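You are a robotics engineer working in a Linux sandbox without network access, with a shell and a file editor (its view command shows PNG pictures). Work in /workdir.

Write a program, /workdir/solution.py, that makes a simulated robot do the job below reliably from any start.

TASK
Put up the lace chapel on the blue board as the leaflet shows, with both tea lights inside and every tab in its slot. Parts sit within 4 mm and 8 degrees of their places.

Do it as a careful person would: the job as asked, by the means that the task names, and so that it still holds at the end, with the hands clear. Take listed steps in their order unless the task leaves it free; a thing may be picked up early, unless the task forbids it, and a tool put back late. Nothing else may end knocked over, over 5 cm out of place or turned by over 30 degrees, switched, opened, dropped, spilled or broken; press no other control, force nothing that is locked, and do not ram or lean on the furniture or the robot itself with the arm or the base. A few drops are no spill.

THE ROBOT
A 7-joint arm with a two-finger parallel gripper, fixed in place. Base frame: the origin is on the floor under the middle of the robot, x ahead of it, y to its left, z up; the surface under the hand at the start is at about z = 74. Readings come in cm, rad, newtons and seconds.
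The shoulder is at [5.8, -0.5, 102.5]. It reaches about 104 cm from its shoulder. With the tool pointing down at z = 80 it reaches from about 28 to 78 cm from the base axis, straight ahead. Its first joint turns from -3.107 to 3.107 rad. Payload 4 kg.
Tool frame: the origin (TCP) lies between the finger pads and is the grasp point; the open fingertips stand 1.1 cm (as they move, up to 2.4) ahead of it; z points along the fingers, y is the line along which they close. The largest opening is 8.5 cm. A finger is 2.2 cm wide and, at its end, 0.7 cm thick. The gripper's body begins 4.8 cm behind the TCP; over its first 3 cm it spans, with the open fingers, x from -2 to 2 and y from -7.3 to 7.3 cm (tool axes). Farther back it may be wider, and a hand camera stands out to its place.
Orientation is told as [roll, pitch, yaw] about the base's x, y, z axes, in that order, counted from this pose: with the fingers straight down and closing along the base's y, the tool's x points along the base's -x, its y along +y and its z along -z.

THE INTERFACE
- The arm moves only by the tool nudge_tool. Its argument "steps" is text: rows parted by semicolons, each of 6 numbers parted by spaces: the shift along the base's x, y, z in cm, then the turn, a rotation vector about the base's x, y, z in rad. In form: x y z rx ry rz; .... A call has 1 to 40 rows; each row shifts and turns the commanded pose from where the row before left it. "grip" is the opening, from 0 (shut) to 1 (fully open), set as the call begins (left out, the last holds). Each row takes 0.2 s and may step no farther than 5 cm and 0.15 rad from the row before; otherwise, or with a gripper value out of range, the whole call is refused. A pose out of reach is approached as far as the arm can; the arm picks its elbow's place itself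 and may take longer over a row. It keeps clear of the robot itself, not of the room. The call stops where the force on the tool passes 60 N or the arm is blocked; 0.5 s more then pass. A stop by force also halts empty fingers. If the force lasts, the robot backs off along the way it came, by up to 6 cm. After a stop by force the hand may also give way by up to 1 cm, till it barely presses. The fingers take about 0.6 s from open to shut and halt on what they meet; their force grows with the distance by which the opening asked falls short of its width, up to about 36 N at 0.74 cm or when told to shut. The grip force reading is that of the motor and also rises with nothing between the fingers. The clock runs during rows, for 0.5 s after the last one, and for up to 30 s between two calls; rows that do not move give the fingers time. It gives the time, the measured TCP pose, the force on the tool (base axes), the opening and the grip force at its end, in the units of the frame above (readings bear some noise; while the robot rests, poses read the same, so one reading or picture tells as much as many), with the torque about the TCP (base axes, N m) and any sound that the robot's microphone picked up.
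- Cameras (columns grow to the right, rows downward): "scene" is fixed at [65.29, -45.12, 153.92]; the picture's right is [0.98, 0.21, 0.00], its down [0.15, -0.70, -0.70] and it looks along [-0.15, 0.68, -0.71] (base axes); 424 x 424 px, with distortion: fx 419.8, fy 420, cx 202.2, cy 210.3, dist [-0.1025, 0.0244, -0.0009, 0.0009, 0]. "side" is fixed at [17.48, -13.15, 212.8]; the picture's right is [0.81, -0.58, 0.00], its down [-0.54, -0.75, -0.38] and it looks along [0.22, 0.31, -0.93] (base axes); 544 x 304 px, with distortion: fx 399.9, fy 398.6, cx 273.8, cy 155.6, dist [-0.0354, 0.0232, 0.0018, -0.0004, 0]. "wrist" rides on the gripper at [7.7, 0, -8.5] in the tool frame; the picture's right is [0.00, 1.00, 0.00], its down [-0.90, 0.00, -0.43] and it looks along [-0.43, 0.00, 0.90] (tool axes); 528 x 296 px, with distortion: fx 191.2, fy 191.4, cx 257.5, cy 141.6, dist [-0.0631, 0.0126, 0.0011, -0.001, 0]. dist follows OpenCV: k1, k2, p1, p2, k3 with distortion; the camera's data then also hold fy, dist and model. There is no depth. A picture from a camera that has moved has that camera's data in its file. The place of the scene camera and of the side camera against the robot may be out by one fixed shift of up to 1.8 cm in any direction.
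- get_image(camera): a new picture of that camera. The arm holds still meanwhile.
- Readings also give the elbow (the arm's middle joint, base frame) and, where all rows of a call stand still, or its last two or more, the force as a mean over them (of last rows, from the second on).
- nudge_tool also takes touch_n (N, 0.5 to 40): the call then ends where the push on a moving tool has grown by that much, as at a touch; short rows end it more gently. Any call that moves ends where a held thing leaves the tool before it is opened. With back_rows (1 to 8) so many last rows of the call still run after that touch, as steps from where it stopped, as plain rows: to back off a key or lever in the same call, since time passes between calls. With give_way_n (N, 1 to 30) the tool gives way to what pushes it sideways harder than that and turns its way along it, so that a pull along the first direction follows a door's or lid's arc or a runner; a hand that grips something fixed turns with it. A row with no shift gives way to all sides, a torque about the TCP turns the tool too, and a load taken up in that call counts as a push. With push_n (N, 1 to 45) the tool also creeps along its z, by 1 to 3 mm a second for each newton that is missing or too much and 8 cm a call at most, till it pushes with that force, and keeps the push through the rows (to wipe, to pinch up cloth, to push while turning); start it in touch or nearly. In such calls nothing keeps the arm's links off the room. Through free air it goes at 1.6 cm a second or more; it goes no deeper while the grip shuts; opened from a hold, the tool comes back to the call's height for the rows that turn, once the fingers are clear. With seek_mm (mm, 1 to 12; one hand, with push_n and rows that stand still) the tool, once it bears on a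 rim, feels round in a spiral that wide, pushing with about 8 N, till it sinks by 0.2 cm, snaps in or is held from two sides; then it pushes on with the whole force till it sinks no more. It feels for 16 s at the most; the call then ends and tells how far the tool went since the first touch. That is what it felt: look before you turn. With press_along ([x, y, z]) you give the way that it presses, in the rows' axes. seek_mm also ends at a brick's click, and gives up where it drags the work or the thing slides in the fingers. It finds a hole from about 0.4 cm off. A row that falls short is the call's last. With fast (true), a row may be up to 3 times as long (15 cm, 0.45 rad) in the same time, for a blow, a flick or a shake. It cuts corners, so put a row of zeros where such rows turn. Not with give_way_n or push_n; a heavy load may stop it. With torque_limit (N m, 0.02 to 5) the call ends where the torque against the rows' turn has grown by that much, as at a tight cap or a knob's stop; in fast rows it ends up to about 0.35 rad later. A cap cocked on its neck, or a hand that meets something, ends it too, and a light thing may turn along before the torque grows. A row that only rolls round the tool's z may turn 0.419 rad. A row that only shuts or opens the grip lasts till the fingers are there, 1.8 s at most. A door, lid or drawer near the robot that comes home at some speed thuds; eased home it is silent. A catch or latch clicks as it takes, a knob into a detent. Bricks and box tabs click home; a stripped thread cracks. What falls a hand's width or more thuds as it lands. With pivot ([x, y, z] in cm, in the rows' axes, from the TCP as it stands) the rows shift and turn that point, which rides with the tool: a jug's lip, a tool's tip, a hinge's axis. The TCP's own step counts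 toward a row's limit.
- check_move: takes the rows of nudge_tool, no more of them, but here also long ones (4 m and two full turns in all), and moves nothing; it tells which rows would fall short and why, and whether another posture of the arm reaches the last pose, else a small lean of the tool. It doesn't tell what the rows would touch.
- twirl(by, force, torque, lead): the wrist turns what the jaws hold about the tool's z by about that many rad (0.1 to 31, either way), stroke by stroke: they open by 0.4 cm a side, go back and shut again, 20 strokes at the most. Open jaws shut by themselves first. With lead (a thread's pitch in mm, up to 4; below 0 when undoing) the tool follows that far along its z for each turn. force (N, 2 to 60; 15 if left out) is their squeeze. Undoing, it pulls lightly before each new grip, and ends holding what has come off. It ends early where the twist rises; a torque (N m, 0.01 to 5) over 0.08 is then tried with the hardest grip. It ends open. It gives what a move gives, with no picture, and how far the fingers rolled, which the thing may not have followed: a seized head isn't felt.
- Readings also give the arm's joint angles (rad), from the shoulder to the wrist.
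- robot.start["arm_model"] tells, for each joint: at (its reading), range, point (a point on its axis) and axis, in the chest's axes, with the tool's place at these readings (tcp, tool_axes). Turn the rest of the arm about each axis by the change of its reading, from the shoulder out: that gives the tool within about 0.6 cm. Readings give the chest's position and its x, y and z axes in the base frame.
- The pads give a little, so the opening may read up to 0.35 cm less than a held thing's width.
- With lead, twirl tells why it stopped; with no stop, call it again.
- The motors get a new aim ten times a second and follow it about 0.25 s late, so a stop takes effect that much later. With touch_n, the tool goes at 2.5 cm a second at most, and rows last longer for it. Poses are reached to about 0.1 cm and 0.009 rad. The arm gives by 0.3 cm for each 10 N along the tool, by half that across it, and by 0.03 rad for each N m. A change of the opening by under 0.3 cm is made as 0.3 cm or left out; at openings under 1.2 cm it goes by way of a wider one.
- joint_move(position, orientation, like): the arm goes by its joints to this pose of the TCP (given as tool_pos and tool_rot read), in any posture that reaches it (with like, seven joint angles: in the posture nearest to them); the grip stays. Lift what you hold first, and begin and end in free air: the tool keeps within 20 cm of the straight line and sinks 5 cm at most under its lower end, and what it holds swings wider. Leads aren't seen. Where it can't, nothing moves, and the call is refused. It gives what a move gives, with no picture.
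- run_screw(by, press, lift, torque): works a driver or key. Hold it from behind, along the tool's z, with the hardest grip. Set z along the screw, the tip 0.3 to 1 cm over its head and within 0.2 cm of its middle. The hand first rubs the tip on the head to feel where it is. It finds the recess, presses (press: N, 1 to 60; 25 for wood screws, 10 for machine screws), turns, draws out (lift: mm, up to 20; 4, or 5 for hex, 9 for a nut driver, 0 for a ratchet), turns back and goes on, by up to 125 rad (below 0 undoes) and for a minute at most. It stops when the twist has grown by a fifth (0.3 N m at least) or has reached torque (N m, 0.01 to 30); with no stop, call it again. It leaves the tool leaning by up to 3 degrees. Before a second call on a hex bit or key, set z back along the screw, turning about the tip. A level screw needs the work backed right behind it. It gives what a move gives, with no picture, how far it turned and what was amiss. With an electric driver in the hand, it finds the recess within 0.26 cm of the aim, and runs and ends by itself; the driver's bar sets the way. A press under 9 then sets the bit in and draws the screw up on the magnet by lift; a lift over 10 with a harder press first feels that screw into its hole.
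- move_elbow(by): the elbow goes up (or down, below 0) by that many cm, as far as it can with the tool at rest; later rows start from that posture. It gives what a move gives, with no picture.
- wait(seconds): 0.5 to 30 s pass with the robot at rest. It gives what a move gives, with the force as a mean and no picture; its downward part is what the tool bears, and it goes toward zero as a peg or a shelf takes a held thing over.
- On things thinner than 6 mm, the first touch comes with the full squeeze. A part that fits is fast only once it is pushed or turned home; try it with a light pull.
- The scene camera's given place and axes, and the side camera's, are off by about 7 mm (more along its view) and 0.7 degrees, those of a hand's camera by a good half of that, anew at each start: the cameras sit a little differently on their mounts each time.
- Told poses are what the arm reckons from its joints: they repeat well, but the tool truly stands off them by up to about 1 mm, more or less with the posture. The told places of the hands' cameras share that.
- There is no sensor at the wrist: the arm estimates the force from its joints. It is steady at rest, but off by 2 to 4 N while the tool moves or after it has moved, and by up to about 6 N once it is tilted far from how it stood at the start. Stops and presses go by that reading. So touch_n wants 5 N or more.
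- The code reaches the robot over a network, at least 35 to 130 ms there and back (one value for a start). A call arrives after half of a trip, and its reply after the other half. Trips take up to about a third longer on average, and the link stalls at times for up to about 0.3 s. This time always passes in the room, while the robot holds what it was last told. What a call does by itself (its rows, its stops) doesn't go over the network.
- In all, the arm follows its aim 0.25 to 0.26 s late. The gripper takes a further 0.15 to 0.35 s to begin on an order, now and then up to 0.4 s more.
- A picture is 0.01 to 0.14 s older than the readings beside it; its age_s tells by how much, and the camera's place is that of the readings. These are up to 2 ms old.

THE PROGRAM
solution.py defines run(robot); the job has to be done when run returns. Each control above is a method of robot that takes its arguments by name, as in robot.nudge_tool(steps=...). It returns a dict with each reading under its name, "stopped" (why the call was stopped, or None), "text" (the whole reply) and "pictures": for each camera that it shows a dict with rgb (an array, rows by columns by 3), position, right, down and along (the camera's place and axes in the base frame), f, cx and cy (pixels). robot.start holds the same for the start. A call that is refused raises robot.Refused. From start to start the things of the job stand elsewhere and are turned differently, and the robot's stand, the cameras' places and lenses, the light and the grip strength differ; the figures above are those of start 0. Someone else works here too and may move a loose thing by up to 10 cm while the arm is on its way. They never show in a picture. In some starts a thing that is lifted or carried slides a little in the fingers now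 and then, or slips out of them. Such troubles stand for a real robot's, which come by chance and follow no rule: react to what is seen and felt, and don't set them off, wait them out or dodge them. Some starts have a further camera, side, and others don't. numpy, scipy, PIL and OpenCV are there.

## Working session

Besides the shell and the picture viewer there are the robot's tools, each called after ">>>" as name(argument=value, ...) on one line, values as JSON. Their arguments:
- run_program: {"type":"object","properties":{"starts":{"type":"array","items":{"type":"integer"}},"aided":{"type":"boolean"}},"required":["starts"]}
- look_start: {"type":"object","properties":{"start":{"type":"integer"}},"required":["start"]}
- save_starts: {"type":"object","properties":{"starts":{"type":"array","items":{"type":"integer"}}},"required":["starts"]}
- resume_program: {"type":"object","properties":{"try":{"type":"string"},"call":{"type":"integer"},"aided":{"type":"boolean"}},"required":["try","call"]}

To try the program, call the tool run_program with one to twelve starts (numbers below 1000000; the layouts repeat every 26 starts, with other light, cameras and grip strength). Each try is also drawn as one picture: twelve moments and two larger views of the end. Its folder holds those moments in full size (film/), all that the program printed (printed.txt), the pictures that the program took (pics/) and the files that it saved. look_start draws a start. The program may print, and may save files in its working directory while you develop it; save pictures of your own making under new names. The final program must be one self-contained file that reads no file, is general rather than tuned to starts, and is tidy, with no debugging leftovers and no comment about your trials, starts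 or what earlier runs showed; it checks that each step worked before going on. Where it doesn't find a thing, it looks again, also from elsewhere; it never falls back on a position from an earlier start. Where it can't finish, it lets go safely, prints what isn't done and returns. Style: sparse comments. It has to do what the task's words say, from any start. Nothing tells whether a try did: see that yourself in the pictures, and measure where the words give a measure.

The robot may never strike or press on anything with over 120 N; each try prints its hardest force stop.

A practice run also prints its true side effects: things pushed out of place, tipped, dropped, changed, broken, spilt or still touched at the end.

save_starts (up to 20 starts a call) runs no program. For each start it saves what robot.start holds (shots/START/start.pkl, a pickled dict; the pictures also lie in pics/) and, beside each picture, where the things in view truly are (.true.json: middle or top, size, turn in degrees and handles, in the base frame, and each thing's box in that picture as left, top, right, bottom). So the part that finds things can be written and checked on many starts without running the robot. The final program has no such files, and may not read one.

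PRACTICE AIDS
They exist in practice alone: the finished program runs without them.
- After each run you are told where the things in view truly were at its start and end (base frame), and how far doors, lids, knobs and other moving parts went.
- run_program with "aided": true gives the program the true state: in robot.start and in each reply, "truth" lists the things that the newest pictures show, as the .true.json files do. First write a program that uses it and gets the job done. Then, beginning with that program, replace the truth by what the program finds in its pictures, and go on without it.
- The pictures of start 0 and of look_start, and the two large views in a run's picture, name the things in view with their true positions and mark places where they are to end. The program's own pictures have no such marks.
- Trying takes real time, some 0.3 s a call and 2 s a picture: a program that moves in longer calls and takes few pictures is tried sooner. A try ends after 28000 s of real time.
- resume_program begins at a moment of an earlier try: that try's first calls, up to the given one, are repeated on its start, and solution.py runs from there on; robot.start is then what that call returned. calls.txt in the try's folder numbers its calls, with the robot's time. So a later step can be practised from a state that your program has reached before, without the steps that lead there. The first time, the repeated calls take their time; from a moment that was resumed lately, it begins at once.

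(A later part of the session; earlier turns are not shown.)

```bash
cd /workdir; cat src/30_arm.py; sed -n 1,340p src/40_job.py
```

```text
# ---------------------------------------------------------------- moving

class Arm:
    def __init__(self, robot):
        self.robot, self.mount, self.load_width = robot, np.eye(4), 0
        self.take(robot.start)
        self.aim = self.pose

    def take(self, reply):
        self.pose = shift(reply['tool_pos']) @ turn(Rotation.from_euler('xyz', reply['tool_rot']).as_rotvec()) @ DOWN
        self.force, self.opening = np.array(reply['force'], float), reply['grip_width']
        self.angles = np.array(reply['joint angles'])

    def look(self):
        return View(self.robot.get_image(camera='wrist')['pictures']['wrist'], self.opening, self.mount)

    def unwind(self, T):
        """Goes to a pose by the joints, so that the elbow ends up."""
        orientation = Rotation.from_matrix((T @ DOWN)[:3, :3]).as_euler('xyz')
        self.take(self.robot.joint_move(position=T[:3, 3].tolist(), orientation=orientation.tolist(),
                                        like=np.insert(joints(T)[0], 2, 0).tolist()))
        self.aim = self.pose

    def lift_elbow(self):
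        if abs(self.angles[2]) > 0.5:
            self.take(self.robot.move_elbow(by=30))
            self.aim = self.pose

    def follow(self, path, pace=4.5, opening=None, touch=None, free=True):
        """Moves through the poses, by at most `pace` a row; tells whether a touch ended the move."""
        rows = []
        for A, B in zip([self.aim] + path, path):
            step = gap(A, B)
            count = max(1, int(np.ceil(max(norm(step[:3]) / pace, norm(step[3:]) / 0.14))))
            rows += [step / count] * count
        options = {} if opening is None else {'grip': opening / 8.5}
        if touch:
            options['touch_n'] = touch
        for chunk in np.array_split(rows, (len(rows) + 39) // 40):
            reply = self.robot.nudge_tool(steps='; '.join(' '.join(f'{v:.5f}' for v in row) for row in chunk), **options)
            self.take(reply)
            reason = reply['stopped'] or ('out of reach' in reply['text'] and 'a pose was out of reach')
            if self.load_width and self.opening < 0.4 * self.load_width:
                reason = 'the part left the tool'
            if reason:
                self.aim = self.pose
                if 'as was asked' in reason:
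                    return True
                raise (Dropped if 'left the tool' in reason else Trouble)(reason.split(';')[0])
        error = gap(path[-1], self.pose)
        self.aim = moved(path[-1], error * (0 if not free else 1 if norm(error[:3]) > 0.5 else 0.2))
        return False

    def grip(self, opening):
        self.follow([self.aim] * 3, opening=opening, free=False)

    def steer(self, goal, point):
        """The aim that brings a point of the tool over its place at `goal`, allowing for the arm's present error."""
        error = carry(self.aim, point) - carry(self.pose, point)
        return shift(np.clip(error, -0.12, 0.12) * [0.8, 0.8, 0]) @ goal

    def press(self, goal, point, beyond=0.35):
        """Sinks in small steps till something bears the tool; gives the height that is left over the goal."""
        rest, height = self.force[2], self.aim[2, 3] - goal[2, 3]
        while height > -beyond:
            height -= 0.2
            self.follow([self.steer(raised(goal, height), point)], free=False)
            lag, push = self.pose[2, 3] - self.aim[2, 3], self.force[2] - rest
            trace('   h %.2f lag %.2f push %.1f err' % (height, lag, push), np.round(carry(self.pose, point) - carry(goal, point), 2)[:2])
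            if push > 8 or (push > 3 and lag > 0.2) or lag > 0.35:
                break
        return self.pose[2, 3] - goal[2, 3]


# ---------------------------------------------------------------- choosing grasps

# The tool's pose in the held part's frame, the widths shut and open, how far the hand comes and goes along its
# fingers, a cost, and where the hand stands as it shuts, if the part only then swings into that pose.
Grip = namedtuple('Grip', 'pose width opening run cost onset', defaults=(0, 0, np.eye(4)))
SCOOP_LEANS = (0, 0.45, -0.45)


def jaw(kind):
    """A part's width between the pads, and the opening that goes round it."""
    return {'tea light': (3.55, 5.2), 'spire': (1.45, 3.2)}.get(kind, (THICK, 1.3))


def symmetries(kind):
    count = {'tea light': 16, 'spire': 4}.get(kind, 2)
    return np.array([turn(2 * PI * i / count * Z) for i in range(count)])


@lru_cache(None)
def grasps(kind):
    """Tool poses in a part's frame, and a cost for each."""
    poses, costs = [], []
    for lean in np.radians([*np.arange(-45, 46, 7.5), -3.5, 3.5]):
        dip = 1.1 * abs(np.sin(lean))
        if kind == 'tea light':
            tips = [(-np.sin(lean), 0.55 + dip, 0, 0)]
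        elif kind == 'spire':
            tips = [(-0.8 * np.sin(lean), 6.9 + 0.4 * dip, yaw, 0) for yaw in np.arange(0.5, 4) * PI / 8]
        elif kind == 'roof':
            tips = [(-np.sin(lean), 5.05 + dip, 0, 0)]
        else:
            offsets = {'long wall': (0, 1.5, 3), 'fence': (0, 0.8, 1.6), 'fir': (0, 0.5, 1)}.get(kind, (0, 1))
            tips = [(x - 1.3 * np.sin(lean), max(HEIGHT[kind] - depth, TAB + 0.45 + dip), 0,
                     0.6 * abs(x) + 1.5 * (3.9 - depth))
                    for x in {sign * x for x in offsets for sign in (1, -1)} for depth in (3.9, 3.2, 2.5, 1.8)]
        for x, z, yaw, cost in tips:
            G = turn(yaw * Z) @ shift([x, 0, z]) @ turn(lean * Y) @ DOWN @ shift(-tip_length(jaw(kind)[0]) * Z)
            inside = carry(inv(G), cloud(kind))
            if (inside[:, 2] > -3.5 - np.clip(abs(inside[:, 0]) - 2.5, 0, 4)).all():
                poses.append(G)
                costs.append(cost + 2 * abs(lean) + 2 * lean ** 2)
    return np.array(poses), np.array(costs)


def crowding(room):
    return 2 * np.maximum(0, 1.2 - room) ** 2 + 60 * np.maximum(0, 0.4 - room)


class Access:
    """What it costs to have the hand at one place in each grasp, depending on which neighbours stand there."""

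    def __init__(self, spot, fixed, changing):
        self.poses = spot.pose @ symmetries(spot.kind)[:, None] @ grasps(spot.kind)[0]
        self.shape, poses = self.poses.shape[:2], self.poses.reshape(-1, 4, 4)
        corners = np.array([(10.2, 0, -9, 1), (8.5, 0, -14.4, 1), (-6.5, 0, -8.4, 1)])
        self.base = (20 * np.maximum(0, np.maximum(strain(poses), strain(raised(poses, 5))))
                     + 0.3 * np.maximum(0, strain(raised(poses, 15))) + awkwardness(poses)
                     + 10 * np.maximum(0, TABLE + DECK + 1.5 - (poses[:, 2] @ corners.T).min(1)))
        usable = self.base < self.base.min() + 40

        def room(thing):
            points = carry(thing.pose, cloud(thing.kind))
            points = points[norm((points - spot.pose[:3, 3])[:, :2], axis=1) < 25]
            if thing.kind == 'spire':
                points = np.concatenate([points - d * Z for d in range(0, 9)])
            distances = np.zeros(len(poses))
            distances[usable] = clearance(poses[usable], jaw(spot.kind)[1], points)
            return distances - (thing.kind == 'leaflet')

        self.room = np.min([room(thing) for thing in fixed if thing is not spot.root], 0)
        self.rooms = {thing: room(thing) for thing in changing if thing is not spot}
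        self.costs = lru_cache(None)(self.costs)

    def costs(self, present):
        room = np.min([self.room] + [self.rooms[thing] for thing in present if thing in self.rooms], 0)
        return (self.base + crowding(room)).reshape(self.shape)


def plan(parts, seats, fixed):
    """The next transfer in the easiest order for a step: the part, the grip, its seat and its turn there."""
    picks = {part: Access(part, fixed, parts) for part in parts}
    puts = {seat: Access(seat, fixed + parts, seats) for seat in seats}

    @lru_cache(None)
    def best(left, filled):
        options = []
        for part, seat in product(parts, seats):
            if part in left and seat not in filled and part.kind == seat.kind:
                pick, put = picks[part].costs(left), puts[seat].costs(filled)
                total = pick.min(0) + put.min(0) + grasps(part.kind)[1]
                g = total.argmin()
                first, second = symmetries(part.kind)[[pick[:, g].argmin(), put[:, g].argmin()]]
                grip = Grip(first @ grasps(part.kind)[0][g], *jaw(part.kind), cost=total[g])
                neighbours = sum(norm(other.pose[:3, 3] - part.pose[:3, 3]) < 4 for other in [*left, *fixed]
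                                 if other.kind in PANELS) - 1
                options.append((total[g] + 2 * (neighbours > 1) + best(left - {part}, filled | {seat})[0],
                                part, grip, seat, second @ first.T))
        return min(options, key=lambda option: option[0], default=(0,))

    trace('plan cost %.1f' % best(frozenset(parts), frozenset())[0])
    return best(frozenset(parts), frozenset())[1:]


def pinches(kind):
    """Grips across a panel's edges, from every side and to several depths."""
    pad = np.array(list(product(np.linspace(-1.1, 1.1, 45), [0], np.linspace(-2.2, 0, 45))))
    for (width, spot), angle, depth in product(PINCHES[kind], np.radians(np.arange(9, 360, 18)), (0.2, 0.55, 1.1)):
        frame = shift([spot, 0, HEIGHT[kind] / 2]) @ turn(PI / 2 * Y) if kind == 'long wall' else shift(spot * Z)
        R = turn(angle * X) @ turn(PI / 2 * Z) @ DOWN
        levels = pad @ R[1, :3] * np.sign(R[1, 2])
        contact = pad[abs(levels.max() - levels - depth + 0.07) < 0.08].mean(0)
        G = frame @ shift(0.07 * np.sign(R[1, 2]) * Y) @ R @ shift(-tip_length(width) * Z - contact)
        if clearance(G, width + 1.4, cloud(kind))[0] > 0.3:
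            yield Grip(G, width, width + 1.4, 5, 6 + 0.4 * norm(frame[:3, 3] - middle(kind))
                       + (0.3 + (1 - R[1, 2] ** 2) * (6 if kind == 'fir' else 1.5)) / depth)


def scoops(kind):
    """Grips by the faces with the fingers aslant to them, one finger reaching under the panel's end."""
    tip = tip_length(THICK)
    for lean, depth, slant in product(SCOOP_LEANS, (1.1, 1.7), (-0.62, -0.35, 0.35, 0.62)):
        reach = outline(kind) @ turn(lean * Y)[:3, 2]
        end = outline(kind)[reach > reach.max() - 0.01].mean(0)
        edge, aside = (tip - depth) * Z, depth * np.tan(slant) / 2 + 0.15 * np.sign(slant)
        yield Grip(shift(end) @ turn(lean * Y) @ DOWN @ shift(-edge), THICK, 2.5, 5, 11 - 3 * depth + 4 * abs(slant),
                   shift(edge) @ turn(slant * X) @ shift(aside * Y - edge))


@lru_cache(None)
def rescue_grips(kind):
    """Grips for a part in any attitude."""
    width, opening = jaw(kind)
    tip, usual = shift(tip_length(width) * Z), list(zip(*grasps(kind)))
    if kind in PANELS:
        half = np.array(PANELS[kind])
        for side, lean, z, depth in product((1, -1), (0.78, 1), np.arange(2.6, HEIGHT[kind] - 0.8), (1.2, 2)):
            x = np.interp(z + 0.5, half[:, 1], half[:, 0]) - depth
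            usual.append((shift([side * x, 0, z]) @ turn(side * lean * Y) @ DOWN @ inv(tip), 9 - 1.5 * depth))
        for side in (1, -1):
            usual.append((shift([side * max(0, half[-1, 0] - 0.7), 0, HEIGHT[kind] - 2]) @ DOWN @ inv(tip), 7))
    else:
        usual += [(G @ tip @ turn(lean * Y) @ inv(tip) @ shift(-0.6 * Z), cost + 3)
                  for G, cost in usual for lean in (-0.2, 0.2) if G[2, 2] > -0.8]
        if kind == 'tea light':
            usual += [(shift(1.8 * Z) @ DOWN @ G, cost) for G, cost in usual]
    grips = [Grip(G, width, opening, 5, cost) for G, cost in usual]
    return grips + [*scoops(kind), *pinches(kind)] if kind in PANELS else grips


def effort(poses, width, opening, things):
    """What it costs to take or leave a part at each of these poses, coming and going along the fingers."""
    stages = [poses @ shift(-d * Z) for d in (0, 2.5, 5)]
    stages += [raised(stages[-1], 5), raised(poses, 3)]
    tilt = np.arccos(np.clip(-poses[:, 2, 2], -1, 1))
    plates = [thing for thing in things if thing.kind in PLATES]
    floor = np.min([headroom(poses, size, plates) for size in (width, opening)], 0)
    costs = (20 * np.max([strain(stage).clip(0) for stage in stages], 0) + awkwardness(poses)
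             + 2 * tilt ** 2 + 100 * (tilt > 1.25) - 300 * floor.clip(None, 0))
    usable = costs < 60
    points = clouds([thing for thing in things if thing.kind not in PLATES])
    points = points[norm(points - poses[:, :3, 3].mean(0), axis=1) < 14 + 2.5 * (points[:, 2] - TABLE)]
    costs[usable] += crowding(np.min([clearance(stage[usable], opening, points) for stage in stages]
                                     + [clearance(poses[usable], width, points)], 0))
    return np.where(usable, costs, 1000)


def efforts(kind, T, grips, things, taking):
    """The effort for a part at one pose, for each of its turns and each grip."""
    blocks = []
    for (width, opening), group in groupby(grips, itemgetter(1, 2)):
        tools = T @ symmetries(kind)[:, None] @ [grip.pose @ grip.onset if taking else grip.pose for grip in group]
        opening = opening if taking else loosened(width, opening)
        blocks.append(effort(tools.reshape(-1, 4, 4), width, opening, things).reshape(tools.shape[:2]))
    return np.concatenate(blocks, 1)


def loosened(width, opening):
    return 1.3 if width == THICK else opening


def overhangs(kind, things):
    """Places on the decks where a panel can lie with its end over the edge, ready to be scooped."""
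    tree, grips, options = KDTree(clouds([thing for thing in things if thing.kind not in PLATES])), [*scoops(kind)], []
    for plate, side, lean in product([thing for thing in things if thing.kind in PLATES], range(4), SCOOP_LEANS):
        out, half = np.roll(PLATES[plate.kind], side)
        lying = turn(PI / 2 * Z) @ turn(PI / 2 * X) @ turn(-lean * Y) @ shift(-middle(kind))
        inset = max(0.6, carry(lying, outline(kind))[:, 0].max() - 2.6)
        for along in np.linspace(2.5 - half, half - 2.5, int(half)):
            place = Thing('deck', turn(side * PI / 2 * Z) @ shift([out - inset, along, DECK + THICK / 2]) @ lying, plate)
            if tree.query(carry(place.pose, cloud(kind)))[0].min() > 1:
                cost = (efforts(kind, place.pose, grips, things, True) + [grip.cost for grip in grips]).min()
                options.append((cost - 0.3 * min(8, tree.query(carry(place.pose, middle(kind)))[0]), place))
    chosen = []
    for cost, place in sorted(options, key=itemgetter(0)):
        if cost < 60 and all(apart(kind, place.pose, other.pose) > 5 for other in chosen):
            chosen.append(place)
    return chosen[:10]


def plan_rescue(part, rests, things, shunned):
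    """The first transfer in the easiest chain that takes a part to a seat of its own, by way of other resting places.
    Each rest is a place and what it costs to end there; the shunned tool poses have been tried."""
    kind, turns, grips = part.kind, symmetries(part.kind), rescue_grips(part.kind)
    own = np.array([grip.cost for grip in grips])
    loose = np.array([grip.width != THICK for grip in grips]) * (1000 if kind == 'fir' else 30)
    tools = part.pose @ turns[:, None] @ [grip.pose for grip in grips]
    start = efforts(kind, part.pose, grips, things, True) + own
    start += sum(8 * (norm(tools - T, axis=(2, 3)) < 1.2) for T in shunned)
    leave = np.array([efforts(kind, place.pose, grips, things, False) + loose * (place.kind in PANELS)
                      for place, _ in rests])
    values = np.array([value for _, value in rests], float)
    onward = (leave.min(1) + values[:, None]).min(0) + own
    for r in np.flatnonzero(np.isinf(values)):
        values[r] = 6 + (efforts(kind, rests[r][0].pose, grips, things, True) + onward).min()
    total = start.min(0) + leave.min(1) + values[:, None]
    r, g = np.unravel_index(total.argmin(), total.shape)
    trace('RESCUE cost %.1f = pick %.1f (own %.1f) put %.1f then %.1f' % (total[r, g], start[:, g].min(), own[g], leave[r, :, g].min(), values[r]), 'w', grips[g][1:3], 'at', grips[g].pose[:3, 3].round(1), 'dir', grips[g].pose[:3, 2].round(2), 'to', rests[r][0].kind, rests[r][0].root.kind)
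    first, second = turns[start[:, g].argmin()], turns[leave[r, :, g].argmin()]
    return grips[g]._replace(pose=first @ grips[g].pose, cost=total[r, g]), rests[r][0], second @ first.T


def plan_push(part, things, area):
    """The cost and the two ends of a stroke with shut fingers that shoves a part to where it is easier to take."""
    body, centre = carry(part.pose, cloud(part.kind)), carry(part.pose, middle(part.kind))
    plates, options = [thing for thing in things if thing.kind in PLATES], [(np.inf,)]
    level = unit(np.cross(part.pose[:3, 1] + 0.1 * part.pose[:3, 2], Z))
    grips = rescue_grips(part.kind)
    for way, length in product([level, -level, np.cross(level, Z), np.cross(Z, level)], (2, 3.6)):
        pushed = shift(length * way) @ part.pose
        swept = np.linspace(body, body + length * way, 30)
        free = np.array([outside(piece, swept) for thing in things for piece in thing.bodies])
        if ((free[:, 0] > 0.3) & (free.min(1) < -0.03)).sum() > 3 or outside(area, (centre + length * way)[:2]) > -1:
            continue
        lane = body[abs((body - centre) @ np.cross(way, Z)) < 0.8]
        spot = centre + (((lane - centre) @ way).min() - 1.9) * way + max(TABLE + 0.03 - centre[2], -1) * Z
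        starts = np.array([shift(spot) @ flat(0, 0, np.arctan2(way[1], way[0]) + quarters * PI / 2) @ DOWN
                           @ shift(-tip_length(0) * Z) for quarters in range(4)])
        stroke = np.array([shift(d * way) @ starts for d in np.linspace(0, length + 1, 4)])
        while headroom(stroke[:, 0], 0, plates).min() < 0.15:
            stroke = raised(stroke, 0.04)
        if stroke[0, 0, 2, 3] - tip_length(0) < lane[:, 2].max():
            costs = np.max([effort(poses, 0, 0, things) for poses in stroke], 0)
            after = efforts(part.kind, pushed, grips, things, True) + [grip.cost for grip in grips]
            options.append((costs.min() + after.min() + length, *stroke[[0, -1], costs.argmin()]))
            trace('   push', way.round(2), length, 'cost %.1f then %.1f' % (costs.min(), after.min()))
    return min(options, key=itemgetter(0))


# ---------------------------------------------------------------- the job

WANTED = [('board', 1, 0.55), ('narrow rack', 1, 0.6), ('wide rack', 1, 0.6), ('roof', 1, 0.55), ('spire', 1, 0.62),
          ('tea light', 2, 0.72)]
OVERVIEWS = [[(70, 30, 30), (20, 30, 30), (-30, 30, 30), (-45, 38, 50), (-10, 38, 50), (25, 38, 50), (60, 38, 50)],
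             [(85, 30, 40), (45, 50, 55), (45, 25, 26), (5, 50, 55), (-5, 25, 26), (-30, 50, 55), (-65, 30, 40)]]


def offsets(grip):
    """Where else to try a slot, along and across it, the likeliest first."""
    doubt = np.array((0.06, 0.06) if not grip.run else (0.15, 0.05) if grip.width == THICK else (0.05, 0.2))
    grid = 0.09 * np.array(list(product(range(-6, 7), repeat=2)))
    odds = norm(grid / doubt, axis=1)
    return [(0, 0)] + [grid[i] for i in np.argsort(odds, kind='stable')[1:] if odds[i] < 3.1]


def overview(azimuth, tilt, radius=42):
    return (shift(SHOULDER) @ turn(np.radians(azimuth) * Z) @ shift([radius, 0, 26]) @ turn(-np.radians(tilt) * Y)
            @ turn(PI * Z) @ DOWN @ shift(-CAMERA))


def viewpoints(point, obstacles, count, distance=26):
    """Tool poses that show a point from directions as unlike each other as the arm and the room allow."""
    azimuth = np.arctan2(point[1], point[0] - SHOULDER[0])
    ways = np.concatenate([circle(np.sin(a), np.cos(a), 12) for a in np.radians([3, 25, 40, 52])])
    hands = np.array([turn(azimuth * Z) @ turn(-tilt * Y) @ turn((PI + spin) * Z) @ DOWN @ shift(-CAMERA)
                      for spin in (0, 0.8, -0.8, 1.6, -1.6) for tilt in (0, 0.35, 0.7, -0.3)])
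    poses = (np.array([shift(point + distance * way) for way in ways])[:, None] @ hands).reshape(-1, 4, 4)
    x, y, z = (inv(poses @ LENS) @ np.r_[point, 1])[:, :3].T
    poses = poses[(abs(x) < 0.9 * z) & (abs(y + 0.3 * z) < 0.22 * z) & (strain(poses) < -0.5)]
    poses = poses[clearance(poses, 5.2, obstacles) > 3]
    if not len(poses):
        return []
    eyes, chosen = (poses @ LENS)[:, :3, 3], [0]
    while len(chosen) < count:
        chosen.append(norm(eyes[:, None] - eyes[chosen], axis=-1).min(1).round(1).argmax())
    return [poses[i] for i in [0] + sorted(set(chosen) - {0}, key=lambda i: joints(poses[i])[0][5])]


def low_way(poses, hold, things, area):
    """Bends a way round or closely over the things, so that a tea light carried along it cannot fall far."""
    points, ends = clouds(things), (np.array(poses)[[0, -1]] @ hold)[:, :3, 3]
    grid = KDTree(np.mgrid[-10:100:1.5, -90:90:1.5].reshape(2, -1).T)
    tops = np.array([points[near, 2].max(initial=TABLE + DECK) - TABLE
                     for near in KDTree(points[:, :2]).query_ball_point(grid.data, 4.3)])
    beyond = abs(norm(grid.data - SHOULDER[:2], axis=1) - 50) - 20
    toll = 1 + (tops - 5).clip(0) ** 2 + 4 * (outside(area, grid.data) + 1).clip(0) ** 2 + beyond.clip(0) ** 2
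    first, *cells = grid.query(ends[:, :2])[1]
    before = dijkstra(grid.sparse_distance_matrix(grid, 3.5).multiply(toll).tocsr(), True, first, True)[1]
    while cells[0] != first:
        cells.insert(0, before[cells[0]])
    spots, path = [ends[0, :2], *grid.data[cells[1:-1]], ends[1, :2]], []
    for spot, i in zip(spots, np.linspace(0, len(poses) - 1, len(spots)).round().astype(int)):
        T = shift(np.r_[spot, TABLE + DECK + 2] - (poses[i] @ hold)[:3, 3]) @ poses[i]
        options = np.array([raised(T, h) for h in np.arange(0, 12, 0.25)])
        under = points[norm(points[:, :2] - spot, axis=1) < 3.4, 2].max(initial=TABLE)
        clear = (clearance(options, 3.55, points) > 1) & ((options @ hold)[:, 2, 3] > under + 1.1) & (strain(options) < 0.5)
        if not clear.any():
            return None
        path.append(options[clear.argmax()])
    return [raised(T, max(A[2, 3], B[2, 3]) - T[2, 3]) for A, B in zip(path, path[1:]) for T in (A, B)]


class Job:
    def __init__(self, robot):
        self.arm = Arm(robot)
        self.things = []
        self.board = self.area = None
        self.held = self.hold = self.grip = None

    def occupant(self, seat):
        return next((thing for thing in self.things if thing.base is seat), None)

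    def empty_slots(self, plate):
        return [seat for seat in plate.seats if seat.kind in PANELS and not self.occupant(seat)]

    def free_seats(self, kind):
        return [seat for plate in self.things for seat in plate.seats if seat.kind == kind and not self.occupant(seat)]

    def room_along(self, path, points):
        room = min(clearance(path, 5.2, points).min(), headroom(np.array(path), 5.2, []).min())
        if self.held:
            body = cloud(self.held.kind)
            low, high = body.min(0) - 2.5 * Z, body.max(0)
            for T in path:
                local = carry(inv(T @ self.hold), points)
                room = min(room, norm(local - np.clip(local, low, high), axis=1).min(),
                           carry(T @ self.hold, body)[:, 2].min() - TABLE)
        return room
```

```bash
cd /workdir; sed -n 341,800p src/40_job.py; cat src/85_debug.py src/90_wrap.py x/rescue.py
```

```text
    def go_over(self, goal, above=0, opening=None):
        """Rises, and crosses to a pose over the goal; gives the way down from there."""
        points, start, routes = clouds(self.things), self.arm.aim, []
        if self.held and self.held.kind == 'tea light':
            path = low_way([start] + swing(start, goal, self.arm.angles[4:]) + [goal], self.hold, self.things, self.area)
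            trace('low way', path and np.round([(T @ self.hold)[2, 3] - TABLE for T in path[::2]], 1))
            if path:
                down = column(goal, max(path[-1][2, 3], goal[2, 3] + min(above, 4)))[::-1]
                self.arm.follow(path + down[:1])
                return down
        for top in np.arange(max(goal[2, 3] + above, TABLE + 18), max(goal[2, 3] + above + 1, TABLE + 50), 2):
            up, down = column(start, top), column(goal, top)[::-1]
            across = [up[-1]] + swing(up[-1], down[0], self.arm.angles[4:]) + [down[0]]
            routes.append((self.room_along(across, points), up[1:-1] + across, down))
            if routes[-1][0] > 2.5:
                break
        room, path, down = max(routes, key=lambda route: route[0])
        trace('go over z %.1f room %.1f strain %.1f' % (down[0][2, 3], room, strain(np.array(path + down)).max()))
        self.arm.follow(path)
        self.arm.lift_elbow()
        if opening is not None and abs(opening - self.arm.opening) > 0.2:
            self.arm.grip(opening)
        return down

    def descend(self, down, height):
        """Follows a way down to a height over its end."""
        end = column(down[-1], down[-1][2, 3] + height)[-1]
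        self.arm.follow([T for T in down if end[2, 3] + 0.5 < T[2, 3] < self.arm.aim[2, 3]] + [end])

    def survey(self):
        arm, views, calibrated = self.arm, [], False
        for stations in OVERVIEWS:
            views += self.look_round(stations)
            missing = self.identify(views)
            if self.board and not calibrated:
                calibrated = any(self.calibrate() for _ in range(3))
                for view in views:
                    view.pose = view.told @ arm.mount
                missing = self.identify(views, [self.board] * calibrated)
            if calibrated and not missing:
                break
        else:
            raise Trouble('not found: ' + ', '.join(missing or ["the board's slots"]))
        for rack in [thing for thing in self.things if thing.seats and thing is not self.board]:
            self.inspect(rack, views)
        self.mark_area()

    def mark_area(self):
        """Notes the stretch of table on which the things of the job stand."""
        near = [thing for thing in self.things
                if thing.kind != 'leaflet' or norm(thing.pose[:3, 3] - self.board.pose[:3, 3]) < 40]
        points = clouds(near)[:, :2]
        self.area = points[ConvexHull(points).vertices]

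    def look_round(self, stations):
        views = []
        self.arm.follow(column(self.arm.aim, TABLE + 38), opening=0)
        for station in stations:
            with suppress(self.arm.robot.Refused):
                self.arm.unwind(overview(*station))
                views.append(self.arm.look())
        return views

    def look_at(self, point, count, distance=26):
        views = []
        for station in viewpoints(point, clouds(self.things), count, distance):
            with suppress(Trouble):
                self.go_over(station)
                views.append(self.arm.look())
        return views

    def identify(self, views, known=()):
        """Finds everything in the views; gives the kinds that are missing."""
        self.things = [*known] + [Thing('leaflet', T) for score, T in detect(views, 'leaflet', (45, 0), 90, 4)
                                  if score > 0.38 and unit(T[:2, 3]) @ T[:2, 1] > 0.4]
        missing = []
        for kind, count, least in WANTED[len(known):]:
            found = detect(views, kind, (40, 0), 85, count + 4)
            trace(kind, [(round(score, 2), xyt(T).tolist()) for score, T in found if self.vacant(T[:3, 3])][:count + 1])
            found = [T for score, T in found if score > least and self.vacant(T[:3, 3]) and norm(T[:2, 3]) < 105]
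            missing += [kind] * (len(found) < count)
            self.things += [Thing(kind, refine(views, kind, T).pose) for T in found[:count]]
        self.board = next((thing for thing in self.things if thing.kind == 'board'), None)
        self.things += [Thing(seat.kind, np.eye(4), seat) for rack in self.things if rack is not self.board
                        for seat in rack.seats]
        trace([(t.kind, xyt(t.pose).tolist()) for t in self.things if not t.base])
        return missing

    def inspect(self, rack, views):
        """Settles a rack's place, and which end is which, from close by."""
        near = self.look_at(rack.pose[:3, 3] + 4 * Z, 4, 32)
        for view in near:
            view.hide([carry(thing.pose, hull(thing.kind)) for thing in self.things if thing.kind in ('roof', 'spire')])
        score, T = detect(near or views, rack.kind, rack.pose[:2, 3], 12)[0]
        fit = refine(near or views, rack.kind, T)
        trace('inspect', rack.kind, round(score, 2), xyt(inv(rack.pose) @ T), xyt(fit.pose), np.round(fit[1:], 2))
        rack.local = fit.pose

    def vacant(self, point, but=None):
        for thing in self.things:
            if thing is not but and not thing.base:
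                local, body = carry(inv(thing.pose), point)[:2], cloud(thing.kind)[:, :2]
                if (local > body.min(0) - 1).all() and (local < body.max(0) + 1).all():
                    return False
        return True

    def calibrate(self):
        """Measures the camera's mount against the board; tells whether that worked."""
        views, board, points = [], self.board, clouds(self.things)
        stations = [(0, 24, 0), (0, 11, -2.1), (0, 11, -1), (-7, 16, -0.5), (0, 11, 0), (7, 16, 0.5), (0, 11, 1),
                    (0, 11, 2.1)]
        for x, height, spin in stations:
            spot = carry(board.pose, [x, 0, height])
            T = shift(spot) @ turn((np.arctan2(spot[1], spot[0] - SHOULDER[0]) + PI + spin) * Z) @ DOWN
            T = next((U for U in column(T, TABLE + 36) if clearance(U, 1.3, points)[0] > 2.5), None)
            if T is not None:
                path = swing(self.arm.aim, T, self.arm.angles[4:]) + [T]
                self.arm.follow(path if clearance(path, 1.3, points).min() > 2.5 else self.go_over(T))
                self.arm.lift_elbow()
                views.append(self.arm.look())
        T = detect(views, 'board', board.pose[:2, 3], 12)[0][1]
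        fits = [calibrate(views, U, self.empty_slots(board)) for U in T @ symmetries('board')]
        share, mount, board.local = max(fits, key=lambda fit: fit[0])
        trace('mount', gap(np.eye(4), mount).round(4), xyt(board.pose), 'shares', [round(float(f[0]), 2) for f in fits], len(views))
        if share > 0.55:
            self.arm.mount = mount
        return share > 0.55

    def sight(self, thing, view, focus=None, support=0):
        """Updates a thing's pose from a view, also if it has been moved; tells whether it was seen."""
        kind, slots, old = thing.kind, self.empty_slots(thing), thing.pose
        screens = [carry(other.pose, hull(other.kind)) for other in self.things if other is not thing
                   and other.kind in (HEIGHT if kind in PLATES else ('roof', 'spire'))]
        if self.held:
            body = hull(self.held.kind)
            screens.append(carry(self.arm.pose @ self.hold, np.r_[body, body - 1.5 * Z]))
        view.hide(screens)
        fit = refine([view], kind, old, slots, focus, (0.35, 0.25), 0.3)
        trace('sight', kind, 'n %d support %.1f share %.2f' % fit[1:], xyt(fit.pose), 'moved', xyt(inv(old) @ fit.pose))
        if fit.share < 0.65 or fit.count < 10:
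            guesses = [old] + [min(T @ symmetries(kind), key=lambda U: norm(gap(old, U)[3:]))
                               for score, T in detect([view], kind, old[:2, 3], 12, 3, old[2, 3])
                               if score > 0.2 and (kind in PLATES or thing.base or self.vacant(T[:3, 3], thing))]
            others = [refine([view], kind, T, slots, focus) for T in guesses]
            trace('   others', [(xyt(f.pose).tolist(), np.round(f[1:], 2).tolist()) for f in others])
            fit = max([fit] + [other for other in others if other.support > 2.5 and other.count > fit.count + 3],
                      key=lambda option: option.count * option.share)
        if fit.share < 0.5 or fit.count < 10 or fit.support < support - 0.01:
            return False
        thing.local = inv(thing.base.pose) @ fit.pose if thing.base else fit.pose
        return True

    def locate(self, thing):
        """Finds a thing from where the hand is, or else from elsewhere."""
        if self.sight(thing, self.arm.look()):
            return
        here, points = self.arm.aim, clouds(self.things)
        stations = [here @ shift(side * 9 * Y) for side in (1, -1)] + viewpoints(thing.pose[:3, 3], points, 5, 38)
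        for station in stations:
            if strain(station) < 0 and self.room_along([station], points) > 2.5:
                trace('ELSEWHERE')
                self.go_over(station)
                if self.sight(thing, self.arm.look(), support=2.5):
                    return
        thing.astray = thing.kind not in PLATES
        raise Trouble(f'the {thing.kind} is not to be seen')

    def reach(self, thing, local, above, opening=None):
        """Brings the hand over a pose that rides on a thing, which may be moved meanwhile; gives the way down."""
        for _ in range(4):
            goal = thing.pose @ local
            hover = self.go_over(goal, above, opening)[0]
            self.locate(thing)
            if norm(gap(goal, thing.pose @ local)[:3]) < 1.5:
                if norm(gap(hover, self.arm.aim)[:3]) > 1:
                    hover = self.go_over(thing.pose @ local, above)[0]
                return column(thing.pose @ local, hover[2, 3])[::-1]
            trace('MOVED', thing.kind, gap(goal, thing.pose @ local).round(2))
            if not self.held:
                break
        raise Trouble(f'the {thing.kind} was moved')

    def pick(self, part, grip):
        arm, root = self.arm, part.root if part.kind in PANELS else part
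        down = self.reach(root, inv(root.pose) @ part.pose @ grip.pose, 9, grip.opening)
        hover = HEIGHT[part.kind] - grip.pose[2, 3] + 3.8
        self.descend(down, hover)
        seen = self.sight(root, arm.look(), (inv(root.pose) @ part.pose)[:3, 3])
        goal = part.pose @ grip.pose
        if norm(gap(goal, down[-1])[:3]) > 1:
            raise Trouble(f'the {root.kind} was moved')
        self.seize(part, grip, column(goal, goal[2, 3] + hover)[::-1])

    def seize(self, part, grip, way):
        """Shuts the fingers on a part at the end of the way, and lifts it."""
        arm = self.arm
        arm.follow(way[:1])
        part.astray = True
        blocked = arm.follow(way[1:], touch=8) and norm(gap(way[-1], arm.pose)[:3]) > 0.3
        scooped = not np.allclose(grip.onset, np.eye(4))
        if not blocked:
            arm.grip(grip.width - 0.35 if part.kind in PANELS and grip.width > THICK else 0)
        if not blocked and scooped:
            trace('jam', arm.opening, arm.force)
            way = [shift(gap(way[-1] @ inv(grip.pose), part.pose)[:3] + 1.5 * Z) @ way[-1]]
            arm.follow(way, pace=0.6, free=False)
        trace('gripped', arm.opening, gap(way[-1], arm.pose).round(3), arm.force, 'q', arm.angles)
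        if not -0.15 - 0.25 * (part.kind not in (*PANELS, 'roof')) < arm.opening - grip.width < 0.15 + 0.08 * grip.width:
            arm.grip(grip.opening)
            arm.follow(way[:1], pace=1.5)
            raise Trouble(f'the fingers did not get the {part.kind}')
        if part.kind in ('roof', 'spire') and not grip.run:
            self.sight(part, arm.look())
        slack = gap(np.eye(4), inv(arm.pose) @ part.pose @ grip.pose @ grip.onset) * (not scooped)
        self.hold = moved(np.eye(4), slack * (1 if part.kind == 'spire' else [1, 0, 1, 0, 1, 0])) @ inv(grip.pose)
        self.held, self.grip, arm.load_width = part, grip, grip.width
        self.things.remove(part)
        arm.follow([raised(arm.aim, 2.5)], pace=0.6, free=False)
        hook(self)

    def lower(self, goal, point, free, beyond):
        """Lowers the held part till it bears, with care from `free` over the goal on; gives the height that is left."""
        arm = self.arm
        if arm.follow([raised(goal, free)], pace=0.3, touch=5):
            arm.follow([raised(arm.aim, 0.4)])
        return arm.press(goal, point, beyond)

    def insert(self, seat, twist):
        """Puts the held panel's tab into a slot, feeling round for it if need be."""
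        arm, plate = self.arm, seat.base

        def tool(along=0.0, across=0.0, height=0.0):
            return seat.pose @ shift([along, across, height]) @ twist @ inv(self.hold)

        foot, spots = (self.hold @ inv(twist))[:3, 3], offsets(self.grip)
        aside = 0.35 + abs(np.array(spots)[:, 1]).max()
        self.descend(self.reach(plate, inv(plate.pose) @ tool(0, 0, TAB), 5), 4)
        self.sight(plate, arm.look(), seat.local[:3, 3])
        arm.follow([tool(0, 0, TAB + 4)])
        left = self.lower(tool(), foot, TAB + 0.45, 0.35)
        trace('TRY', seat.kind, 0, 0, 'left %.2f' % left)
        for i, (along, across) in enumerate(spots):
            if left < 0.7:
                break
            if i % 6 == 0:
                # The deck beside the slot tells how far the panel has slid in the fingers.
                arm.follow([raised(arm.aim, TAB + 0.7)], pace=0.5, free=False)
                self.sight(plate, arm.look(), seat.local[:3, 3])
                arm.follow([tool(0, aside, left + TAB + 0.4)])
                slid = arm.press(tool(0, aside, TAB), foot, 1.0)
                trace('SLID %.2f' % slid)
                self.hold = inv(tool(0, 0, slid)) @ seat.pose @ twist
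            arm.follow([raised(arm.aim, tool(0, 0, TAB + 0.3)[2, 3] - arm.aim[2, 3])], pace=0.5, free=False)
            arm.follow([tool(along, across, TAB + 0.45)], free=False)
            left = arm.press(tool(along, across), foot)
            trace('TRY', seat.kind, round(along, 2), round(across, 2), 'left %.2f' % left)
        if left >= 0.7:
            raise Trouble(f'the {seat.kind} does not go into its slot')

    def set_down(self, place, twist):
        arm, plate = self.arm, place.base
        if plate:
            self.descend(self.reach(plate, place.local @ twist @ inv(self.hold), 6), 3)
            self.sight(plate, arm.look(), place.local[:3, 3])
        else:
            self.descend(self.go_over(place.pose @ twist @ inv(self.hold), 6), 3)
        goal = place.pose @ twist @ inv(self.hold)
        arm.follow([raised(goal, 3)])
        left = self.lower(goal, self.hold[:3, 3], 0.7, 0.2 if self.held.kind in PANELS else 1.5)
        trace('SET', place.kind, 'left %.2f' % left)

    def let_go(self, pose):
        """Opens the fingers and draws them clear; the part is taken to be at this pose."""
        arm, part, grip = self.arm, self.held, self.grip
        part.base, part.local, self.held, arm.load_width = None, pose, None, 0
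        self.things.append(part)
        arm.follow([raised(arm.aim, max(0, arm.pose[2, 3] - arm.aim[2, 3]))], free=False)
        arm.grip(loosened(grip.width, grip.opening))
        clear = arm.aim @ shift(-grip.run * Z)
        arm.follow(column(clear, clear[2, 3] + 6 - grip.run), pace=1.5)

    def put(self, place, twist):
        """Takes the held part to a place; it counts as seated there once that has been felt or seen."""
        part = self.held
        (self.insert if place.kind in PANELS else self.set_down)(place, twist)
        self.let_go(place.pose @ twist)
        if part.kind not in PANELS:
            view = self.arm.look()
            self.sight(self.board, view, place.local[:3, 3])
            if not self.sight(part, view):
                return
        part.astray = bool(self.grip.run) or not self.settle(part)

    def settle(self, part):
        """Notes the seat that a part is in, if any; tells whether it stands as the usual grasps expect it."""
        kind, T = part.kind, part.pose
        for seat in self.free_seats(kind):
            local = inv(seat.pose) @ T
            twist = min(symmetries(kind), key=lambda U: norm(gap(U, local)[3:]))
            error = gap(twist, local) * [1, 1, 1, 1, 1, kind != 'tea light']
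            if norm(error[:3]) < 2: trace('CHECK', kind, error[:3].round(2), np.degrees(error[3:]).round(1))
            if norm(error[:3]) < 0.3 and norm(error[3:]) < (0.05 if kind in PANELS else 0.09):
                part.base, part.local = seat, twist if kind in PANELS else local
                return True
        if kind in PANELS or T[2, 2] < 0.95 or abs(T[2, 3] - TABLE) > 0.3:
            return False
        part.local = flat(*T[:2, 3], np.arctan2(T[1, 0], T[0, 0]), TABLE)
        return True

    def search_for(self, part):
        """Finds a part anew, however it may lie; a faint sighting counts once other views bear it out."""
        kind, views, sightings = part.kind, [], []
        part.base, part.local = None, part.pose
        others = [thing for thing in self.things if thing is not part]
        start = centre = carry(part.pose, middle(kind))
        for distance, stations in zip((26, 31, 23, 28, 34), OVERVIEWS * 3):
            views = views[-8:] + self.look_at(centre, 8, distance) or self.look_round(stations)
            self.update(others, views, centre)
            hints = [part.pose] + [raised(seat.pose, h) for seat in self.free_seats(kind) for h in (0, 0.9)]
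            score, T = find_fallen(views, kind, others, centre, 18, hints + sightings)
            trace('FOUND %.2f' % score, repr((kind, T.round(3).tolist())))
            if score > 0.95 or score > 0.7 and any(apart(kind, T, other) < 1 for other in sightings):
                part.local = grounded(kind, T)
                if norm((carry(T, middle(kind)) - centre)[:2]) < 8:
                    return
            elif score <= 0.7:
                T, views = find_fallen(self.look_round(stations), kind, others, start, 50)[1], []
            sightings += [T] * bool(views)
            centre = carry(T, middle(kind))
        raise Trouble(f'the {kind} is not to be found')

    def update(self, things, views, centre):
        """Follows the things round a point, which a falling part may have jogged."""
        for thing in things:
            if not thing.base and thing.kind in (*PLATES, 'roof', 'spire') and norm(thing.pose[:3, 3] - centre) < 25:
                for view in views:
                    view.hide([body for other in things if other.kind in HEIGHT and other is not thing
                               for body in other.bodies])
                fit = refine(views, thing.kind, thing.pose, self.empty_slots(thing), prior=0.3)
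                if fit.share > 0.4:
                    thing.local = fit.pose

    def bare_spot(self):
        """The roomiest place on the table that is in easy reach."""
        grid = np.array([(x, y, TABLE) for x in range(0, 90, 2) for y in range(-80, 80, 2)])
        room = np.minimum(KDTree(clouds(self.things)[:, :2]).query(grid[:, :2])[0], -outside(self.area, grid[:, :2]))
        ease = room.clip(None, 9) - 0.15 * abs(norm((grid - SHOULDER)[:, :2], axis=1) - 50)
        return shift(grid[ease.argmax()])

    def rests(self, kind, things):
        """Where a part can be left, each place with the cost of ending there."""
        rests = [(seat, 0 if seat.base is self.board else 4) for seat in self.free_seats(kind)]
        if kind in PANELS:
            return rests + [(place, np.inf) for place in overhangs(kind, things)]
        spot = self.bare_spot()
        attitudes = [(np.eye(4), 2)] + [(shift(1.8 * Z) @ turn(PI / 2 * Y), np.inf)] * (kind == 'tea light')
        return rests + [(Thing('table', spot @ turn(yaw * Z) @ U), value)
                        for U, value in attitudes for yaw in np.arange(8) * PI / 4]

    def rescue(self, part, shunned, limit):
        """Takes a stray part one move nearer to a seat, unless that costs more than the limit."""
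        arm = self.arm
        self.search_for(part)
        part.astray = not self.settle(part)
        if not part.astray:
            return True
        save(self)
        others = [thing for thing in self.things if thing is not part]
        grip, place, twist = plan_rescue(part, self.rests(part.kind, others), others, shunned)
        cost, *stroke = plan_push(part, others, self.area) if grip.cost > 50 else [np.inf]
        if min(grip.cost, cost + 25) > limit:
            return False
        if cost + 25 < grip.cost:
            trace('PUSH', cost)
            self.descend(self.go_over(stroke[0], 5, 0), 3)
            if not arm.follow(stroke[:1], touch=6) or norm(gap(stroke[0], arm.pose)[:3]) < 0.3:
                arm.follow(stroke[1:], touch=6)
            arm.follow(column(arm.aim, arm.aim[2, 3] + 5), pace=1.5)
            return True
        shunned.append(part.pose @ grip.pose)
        goal = part.pose @ grip.pose @ grip.onset
        way = [goal @ shift(-grip.run * Z), goal]
        self.descend(self.go_over(way[0], 3, grip.opening), 0)
        self.seize(part, grip, way)
        snap(self.arm, 'lifted')
        self.put(place, twist)
        return True

    def give_up_load(self, trouble):
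        """Empties the hand after a mishap: a part that is still held goes back to where it was taken."""
        arm, part = self.arm, self.held
        if not isinstance(trouble, Dropped):
            with suppress(Trouble):
                goal = part.pose @ inv(self.hold)
                self.descend(self.go_over(goal, 6), 4)
                self.lower(goal, self.hold[:3, 3], TAB + 0.45, 0.35)
        T = arm.pose @ self.hold
        self.let_go(raised(T, min(0, TABLE + DECK - carry(T, hull(part.kind))[:, 2].min())))

    def transfer(self, parts, limit):
        """Takes one of the parts from where it stands ready to the board, unless that costs more than the limit."""
        kinds = {part.kind for part in parts}
        seats = [seat for seat in self.board.seats if seat.kind in kinds and not self.occupant(seat)]
        part, grip, seat, twist = plan(parts, seats, [thing for thing in self.things if thing not in parts])
        trace('==', part.kind, xyt(part.pose), 'to', xyt(seat.local), 'grasp', grip.pose[:3, 3].round(1), 'lean %.0f cost %.1f' % (np.degrees(np.arccos(min(1, -grip.pose[2, 2]))), grip.cost))
        if grip.cost > limit:
            return False
        self.pick(part, grip)
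        self.put(seat, twist)
        return True

    def complete(self, kinds):
        """Does one step of the leaflet: stray parts first, easy moves before cramped ones."""
        shunned, mishaps = [], 0
        for _ in range(30):
            strays = [thing for thing in self.things if thing.astray]
            ready = [thing for thing in self.things
                     if thing.kind in kinds and thing.root is not self.board and not thing.astray]
            if not strays and not ready:
                return
            save(self)
            try:
                if not any(any(self.rescue(part, shunned, limit) for part in strays)
                           or ready and self.transfer(ready, limit - 25 if strays else np.inf) for limit in (60, 150)):
                    break
            except Trouble as trouble:
                trace('TROUBLE', trouble, xyt(self.arm.pose), self.arm.pose[2, 3])
                if self.held:
                    self.give_up_load(trouble)
                mishaps += 1
                if mishaps == 10:
                    raise
        raise Trouble(f'the hand cannot get the {(strays + ready)[0].kind} to its place')

    def build(self):
        for kinds in STEPS:
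            self.complete(kinds)

    def finish(self):
        self.arm.follow(column(self.arm.aim, TABLE + 34))
        snap(self.arm, 'end')


def run(robot):
    job = Job(robot)
    try:
        job.survey()
        job.build()
    except Trouble as trouble:
        print('Stopped:', trouble)
    job.finish()


def xyt(T): return np.r_[T[:2, 3], np.degrees(np.arctan2(T[1, 0], T[0, 0]))].round(2)
STATE = dict(n=0, t=0, log=None)
np.set_printoptions(suppress=True, linewidth=200)
def trace(*a):
    if STATE['log']: print('%4d %6.1f' % (STATE['n'], STATE['t']), *a, file=STATE['log'], flush=True)
    elif STATE.get('echo'): print(*a)
def snap(arm, tag):
    arm.robot.get_image(camera='scene' if tag == 'scene' else 'wrist'); trace('snap', tag)
def hook(job): pass
def save(job):
    import pickle
    if not STATE['log']: return
    th = job.things
    rec = [(t.kind, t.local.tolist(), t.base and (th.index(t.root), t.root.seats.index(t.base))) for t in th]
    STATE.setdefault('saved', {})[STATE['n']] = dict(things=rec, mount=job.arm.mount.tolist(), aim=job.arm.aim.tolist(), area=job.area.tolist(), astray=[t.astray for t in th])
    pickle.dump(STATE['saved'], open('states.pkl', 'wb'))
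def restore(job, d):
    job.things = th = [Thing(k, np.array(l)) for k, l, b in d['things']]
    for t, (k, l, b) in zip(th, d['things']):
        if b: t.base = th[b[0]].seats[b[1]]
        if k == 'board': job.board = t
    job.mark_area()
    for t, a in zip(th, d.get('astray', [])): t.astray = a
    job.arm.mount, job.arm.aim = np.array(d['mount']), np.array(d['aim'])
class Spy:
    def __init__(s, r): s.r = r; s.start = r.start; s.Refused = r.Refused; s.calls = []
    def __getattr__(s, name):
        def f(**k):
            out = getattr(s.r, name)(**k); STATE['n'] += 1; STATE['t'] = out.get('time_s', STATE['t'])
            s.calls.append((STATE['n'], name, k, {a: b for a, b in out.items() if a != 'pictures'}))
            odd = {a: b for a, b in out.items() if 'sound' in a or 'reach' in a or (a == 'stopped' and b)}
            if odd: trace('!!', odd)
            return out
        return f
_run = run
def run(robot):
    import pickle
    STATE['log'] = open('log.txt', 'w'); spy = Spy(robot)
    try: _run(spy)
    finally: pickle.dump(spy.calls, open('calls.pkl', 'wb'))
_H=dict(done=set(),rng=None,p=0.45)
def hook(job):
    arm=job.arm; part=job.held
    if _H['rng'] is None: _H['rng']=np.random.default_rng(int(abs(job.board.pose[0,3])*1000))
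    rng=_H['rng']
    if part in _H['done']: return
    _H['done'].add(part)
    if rng.random()>_H['p']: return
    mid=rng.random()<0.35
    h=rng.uniform(0.5,5) if part.kind=='tea light' else rng.uniform(4,13)
    if mid and part.kind!='tea light':
        T=shift((job.board.pose[:3,3]-arm.aim[:3,3])*[1,1,0]*rng.uniform(.25,.6))@arm.aim; job.go_over(T,1)
    else:
        arm.follow(column(arm.aim,arm.aim[2,3]+h)); arm.follow([shift([*rng.normal(0,0.2,2),0])@arm.aim])
    trace('FORCED',part.kind,(arm.pose@job.hold)[:3,3].round(1))
    arm.load_width=0; arm.grip(job.grip.opening); raise Dropped('forced')
def _build(job):
    for kinds in STEPS:
        try: job.complete(kinds)
        except Trouble as t:
            trace('GAVE UP',t)
            for p in job.things: p.astray=False
Job.build=_build
```

```bash
cd /workdir; cat ed.py; cat rs.py; cat lg.py; cat cc.py; cp -r src src_bak3
```

```text
import glob
def rep(old,new,count=1):
    hits=[f for f in sorted(glob.glob('/workdir/src/*.py')) if old in open(f).read()]
    assert len(hits)==1,(hits,old)
    s=open(hits[0]).read(); assert count==0 or s.count(old)==count,(s.count(old),old)
    open(hits[0],'w').write(s.replace(old,new))
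def between(a,b,new):
    hits=[f for f in sorted(glob.glob('/workdir/src/*.py')) if a in open(f).read()]
    assert len(hits)==1,(hits,a)
    s=open(hits[0]).read(); i=s.index(a); j=s.index(b,i+1) if b else len(s)
    open(hits[0],'w').write(s[:i]+new+s[j:])
import sys,glob,re,numpy as np
# compact story of mishaps
for d in sorted(glob.glob('runs/'+sys.argv[1])):
    print('#',d[5:]); out=[]; lo,hi=(int(sys.argv[2]),int(sys.argv[3])) if len(sys.argv)>2 else (0,1e9); odd=False
    def flush():
        global out,odd
        if odd: print(' '.join(out))
        out=[]; odd=False
    tries=0
    for l in open(d+'/log.txt'):
        try: n=int(l[:4])
        except ValueError: continue
        if not lo<=n<=hi: continue
        s=l[12:].strip(); w=s.split()
        if not w: continue
        if tries and w[0] not in('TRY','h','SLID','sight','!!','others'): out.append('t%d'%tries); odd|=tries>4; tries=0
        if w[0]=='==': flush(); out.append('%d %s:'%(n,s[3:].split(' [')[0]))
        elif w[0]=='FORCED': out.append('F'); odd=True
        elif w[0]=='FOUND':
            k,T=eval(s[s.index('('):]); T=np.array(T); out.append('[%d %s %s %.0f° z%.1f]'%(n,k[:2],w[1],np.degrees(np.arccos(T[2,2].clip(-1,1))),T[2,3]-74)); odd=True
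        elif w[0]=='RESCUE':
            a,b=eval(re.search(r'w (\(.*?\)) at',s).group(1)); out.append('R%.0f:%s>%s'%(float(w[2]),'scoop' if b==2.5 else 'face' if b==1.3 else 'pinch%g'%a,'deck' if ' deck ' in s else w[-1]))
        elif w[0]=='gripped' and odd: out.append('g'+w[1])
        elif w[0]=='TRY': tries+=1
        elif w[0]=='TROUBLE' and 'forced' not in s: out.append('!%d %s!'%(n,re.sub(r'stopped in row \d+: |the ','',s[8:].split(' [')[0])[:30])); odd=True
        elif w[0] in('PUSH','GAVE','MOVED','ELSEWHERE'): out.append(w[0]); odd=True
    flush()
import sys,re
run,lo,hi=sys.argv[1],int(sys.argv[2]),int(sys.argv[3]); skip=sys.argv[4] if len(sys.argv)>4 else 'go over|   fit|   h |row 1.}|snap'
for l in open(f'runs/{run}/log.txt'):
    try: n=int(l[:4])
    except ValueError: continue
    if lo<=n<=hi and not re.search(skip,l):
        l=re.sub(r', \[0.0, 0.0, 0.0, 1.0\]\]\)| q \[.*|np.float64|; the commanded.*','',l.rstrip()); print(re.sub(r'(\.\d\d)\d+',r'\1',re.sub(' +',' ',l[:4]+l[11:]))[:170])
import pickle,sys,numpy as np
calls=pickle.load(open(f'runs/{sys.argv[1]}/calls.pkl','rb'))
ns=eval(sys.argv[2]); key=sys.argv[3] if len(sys.argv)>3 else None
for n,a,k,o in calls:
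    if n in ns:
        if a=='get_image':
            if key: print(n,[(t['name'],t['centre'],t.get('tilt'),t.get('foot_top_z')) for t in o.get('truth',[]) if key in t['name']])
            continue
        rows=np.array([r.split() for r in k['steps'].split(';')],float) if 'steps' in k else np.zeros((1,6))
        print(n,a[:5],len(rows),rows.sum(0)[:3].round(2),{x:round(y,2) for x,y in k.items() if x in('grip','touch_n')},o['tool_pos'],o['force'],o['grip_width'],o['finger_force'],(o['stopped'] or '')[:50],o.get('sound',''))
```

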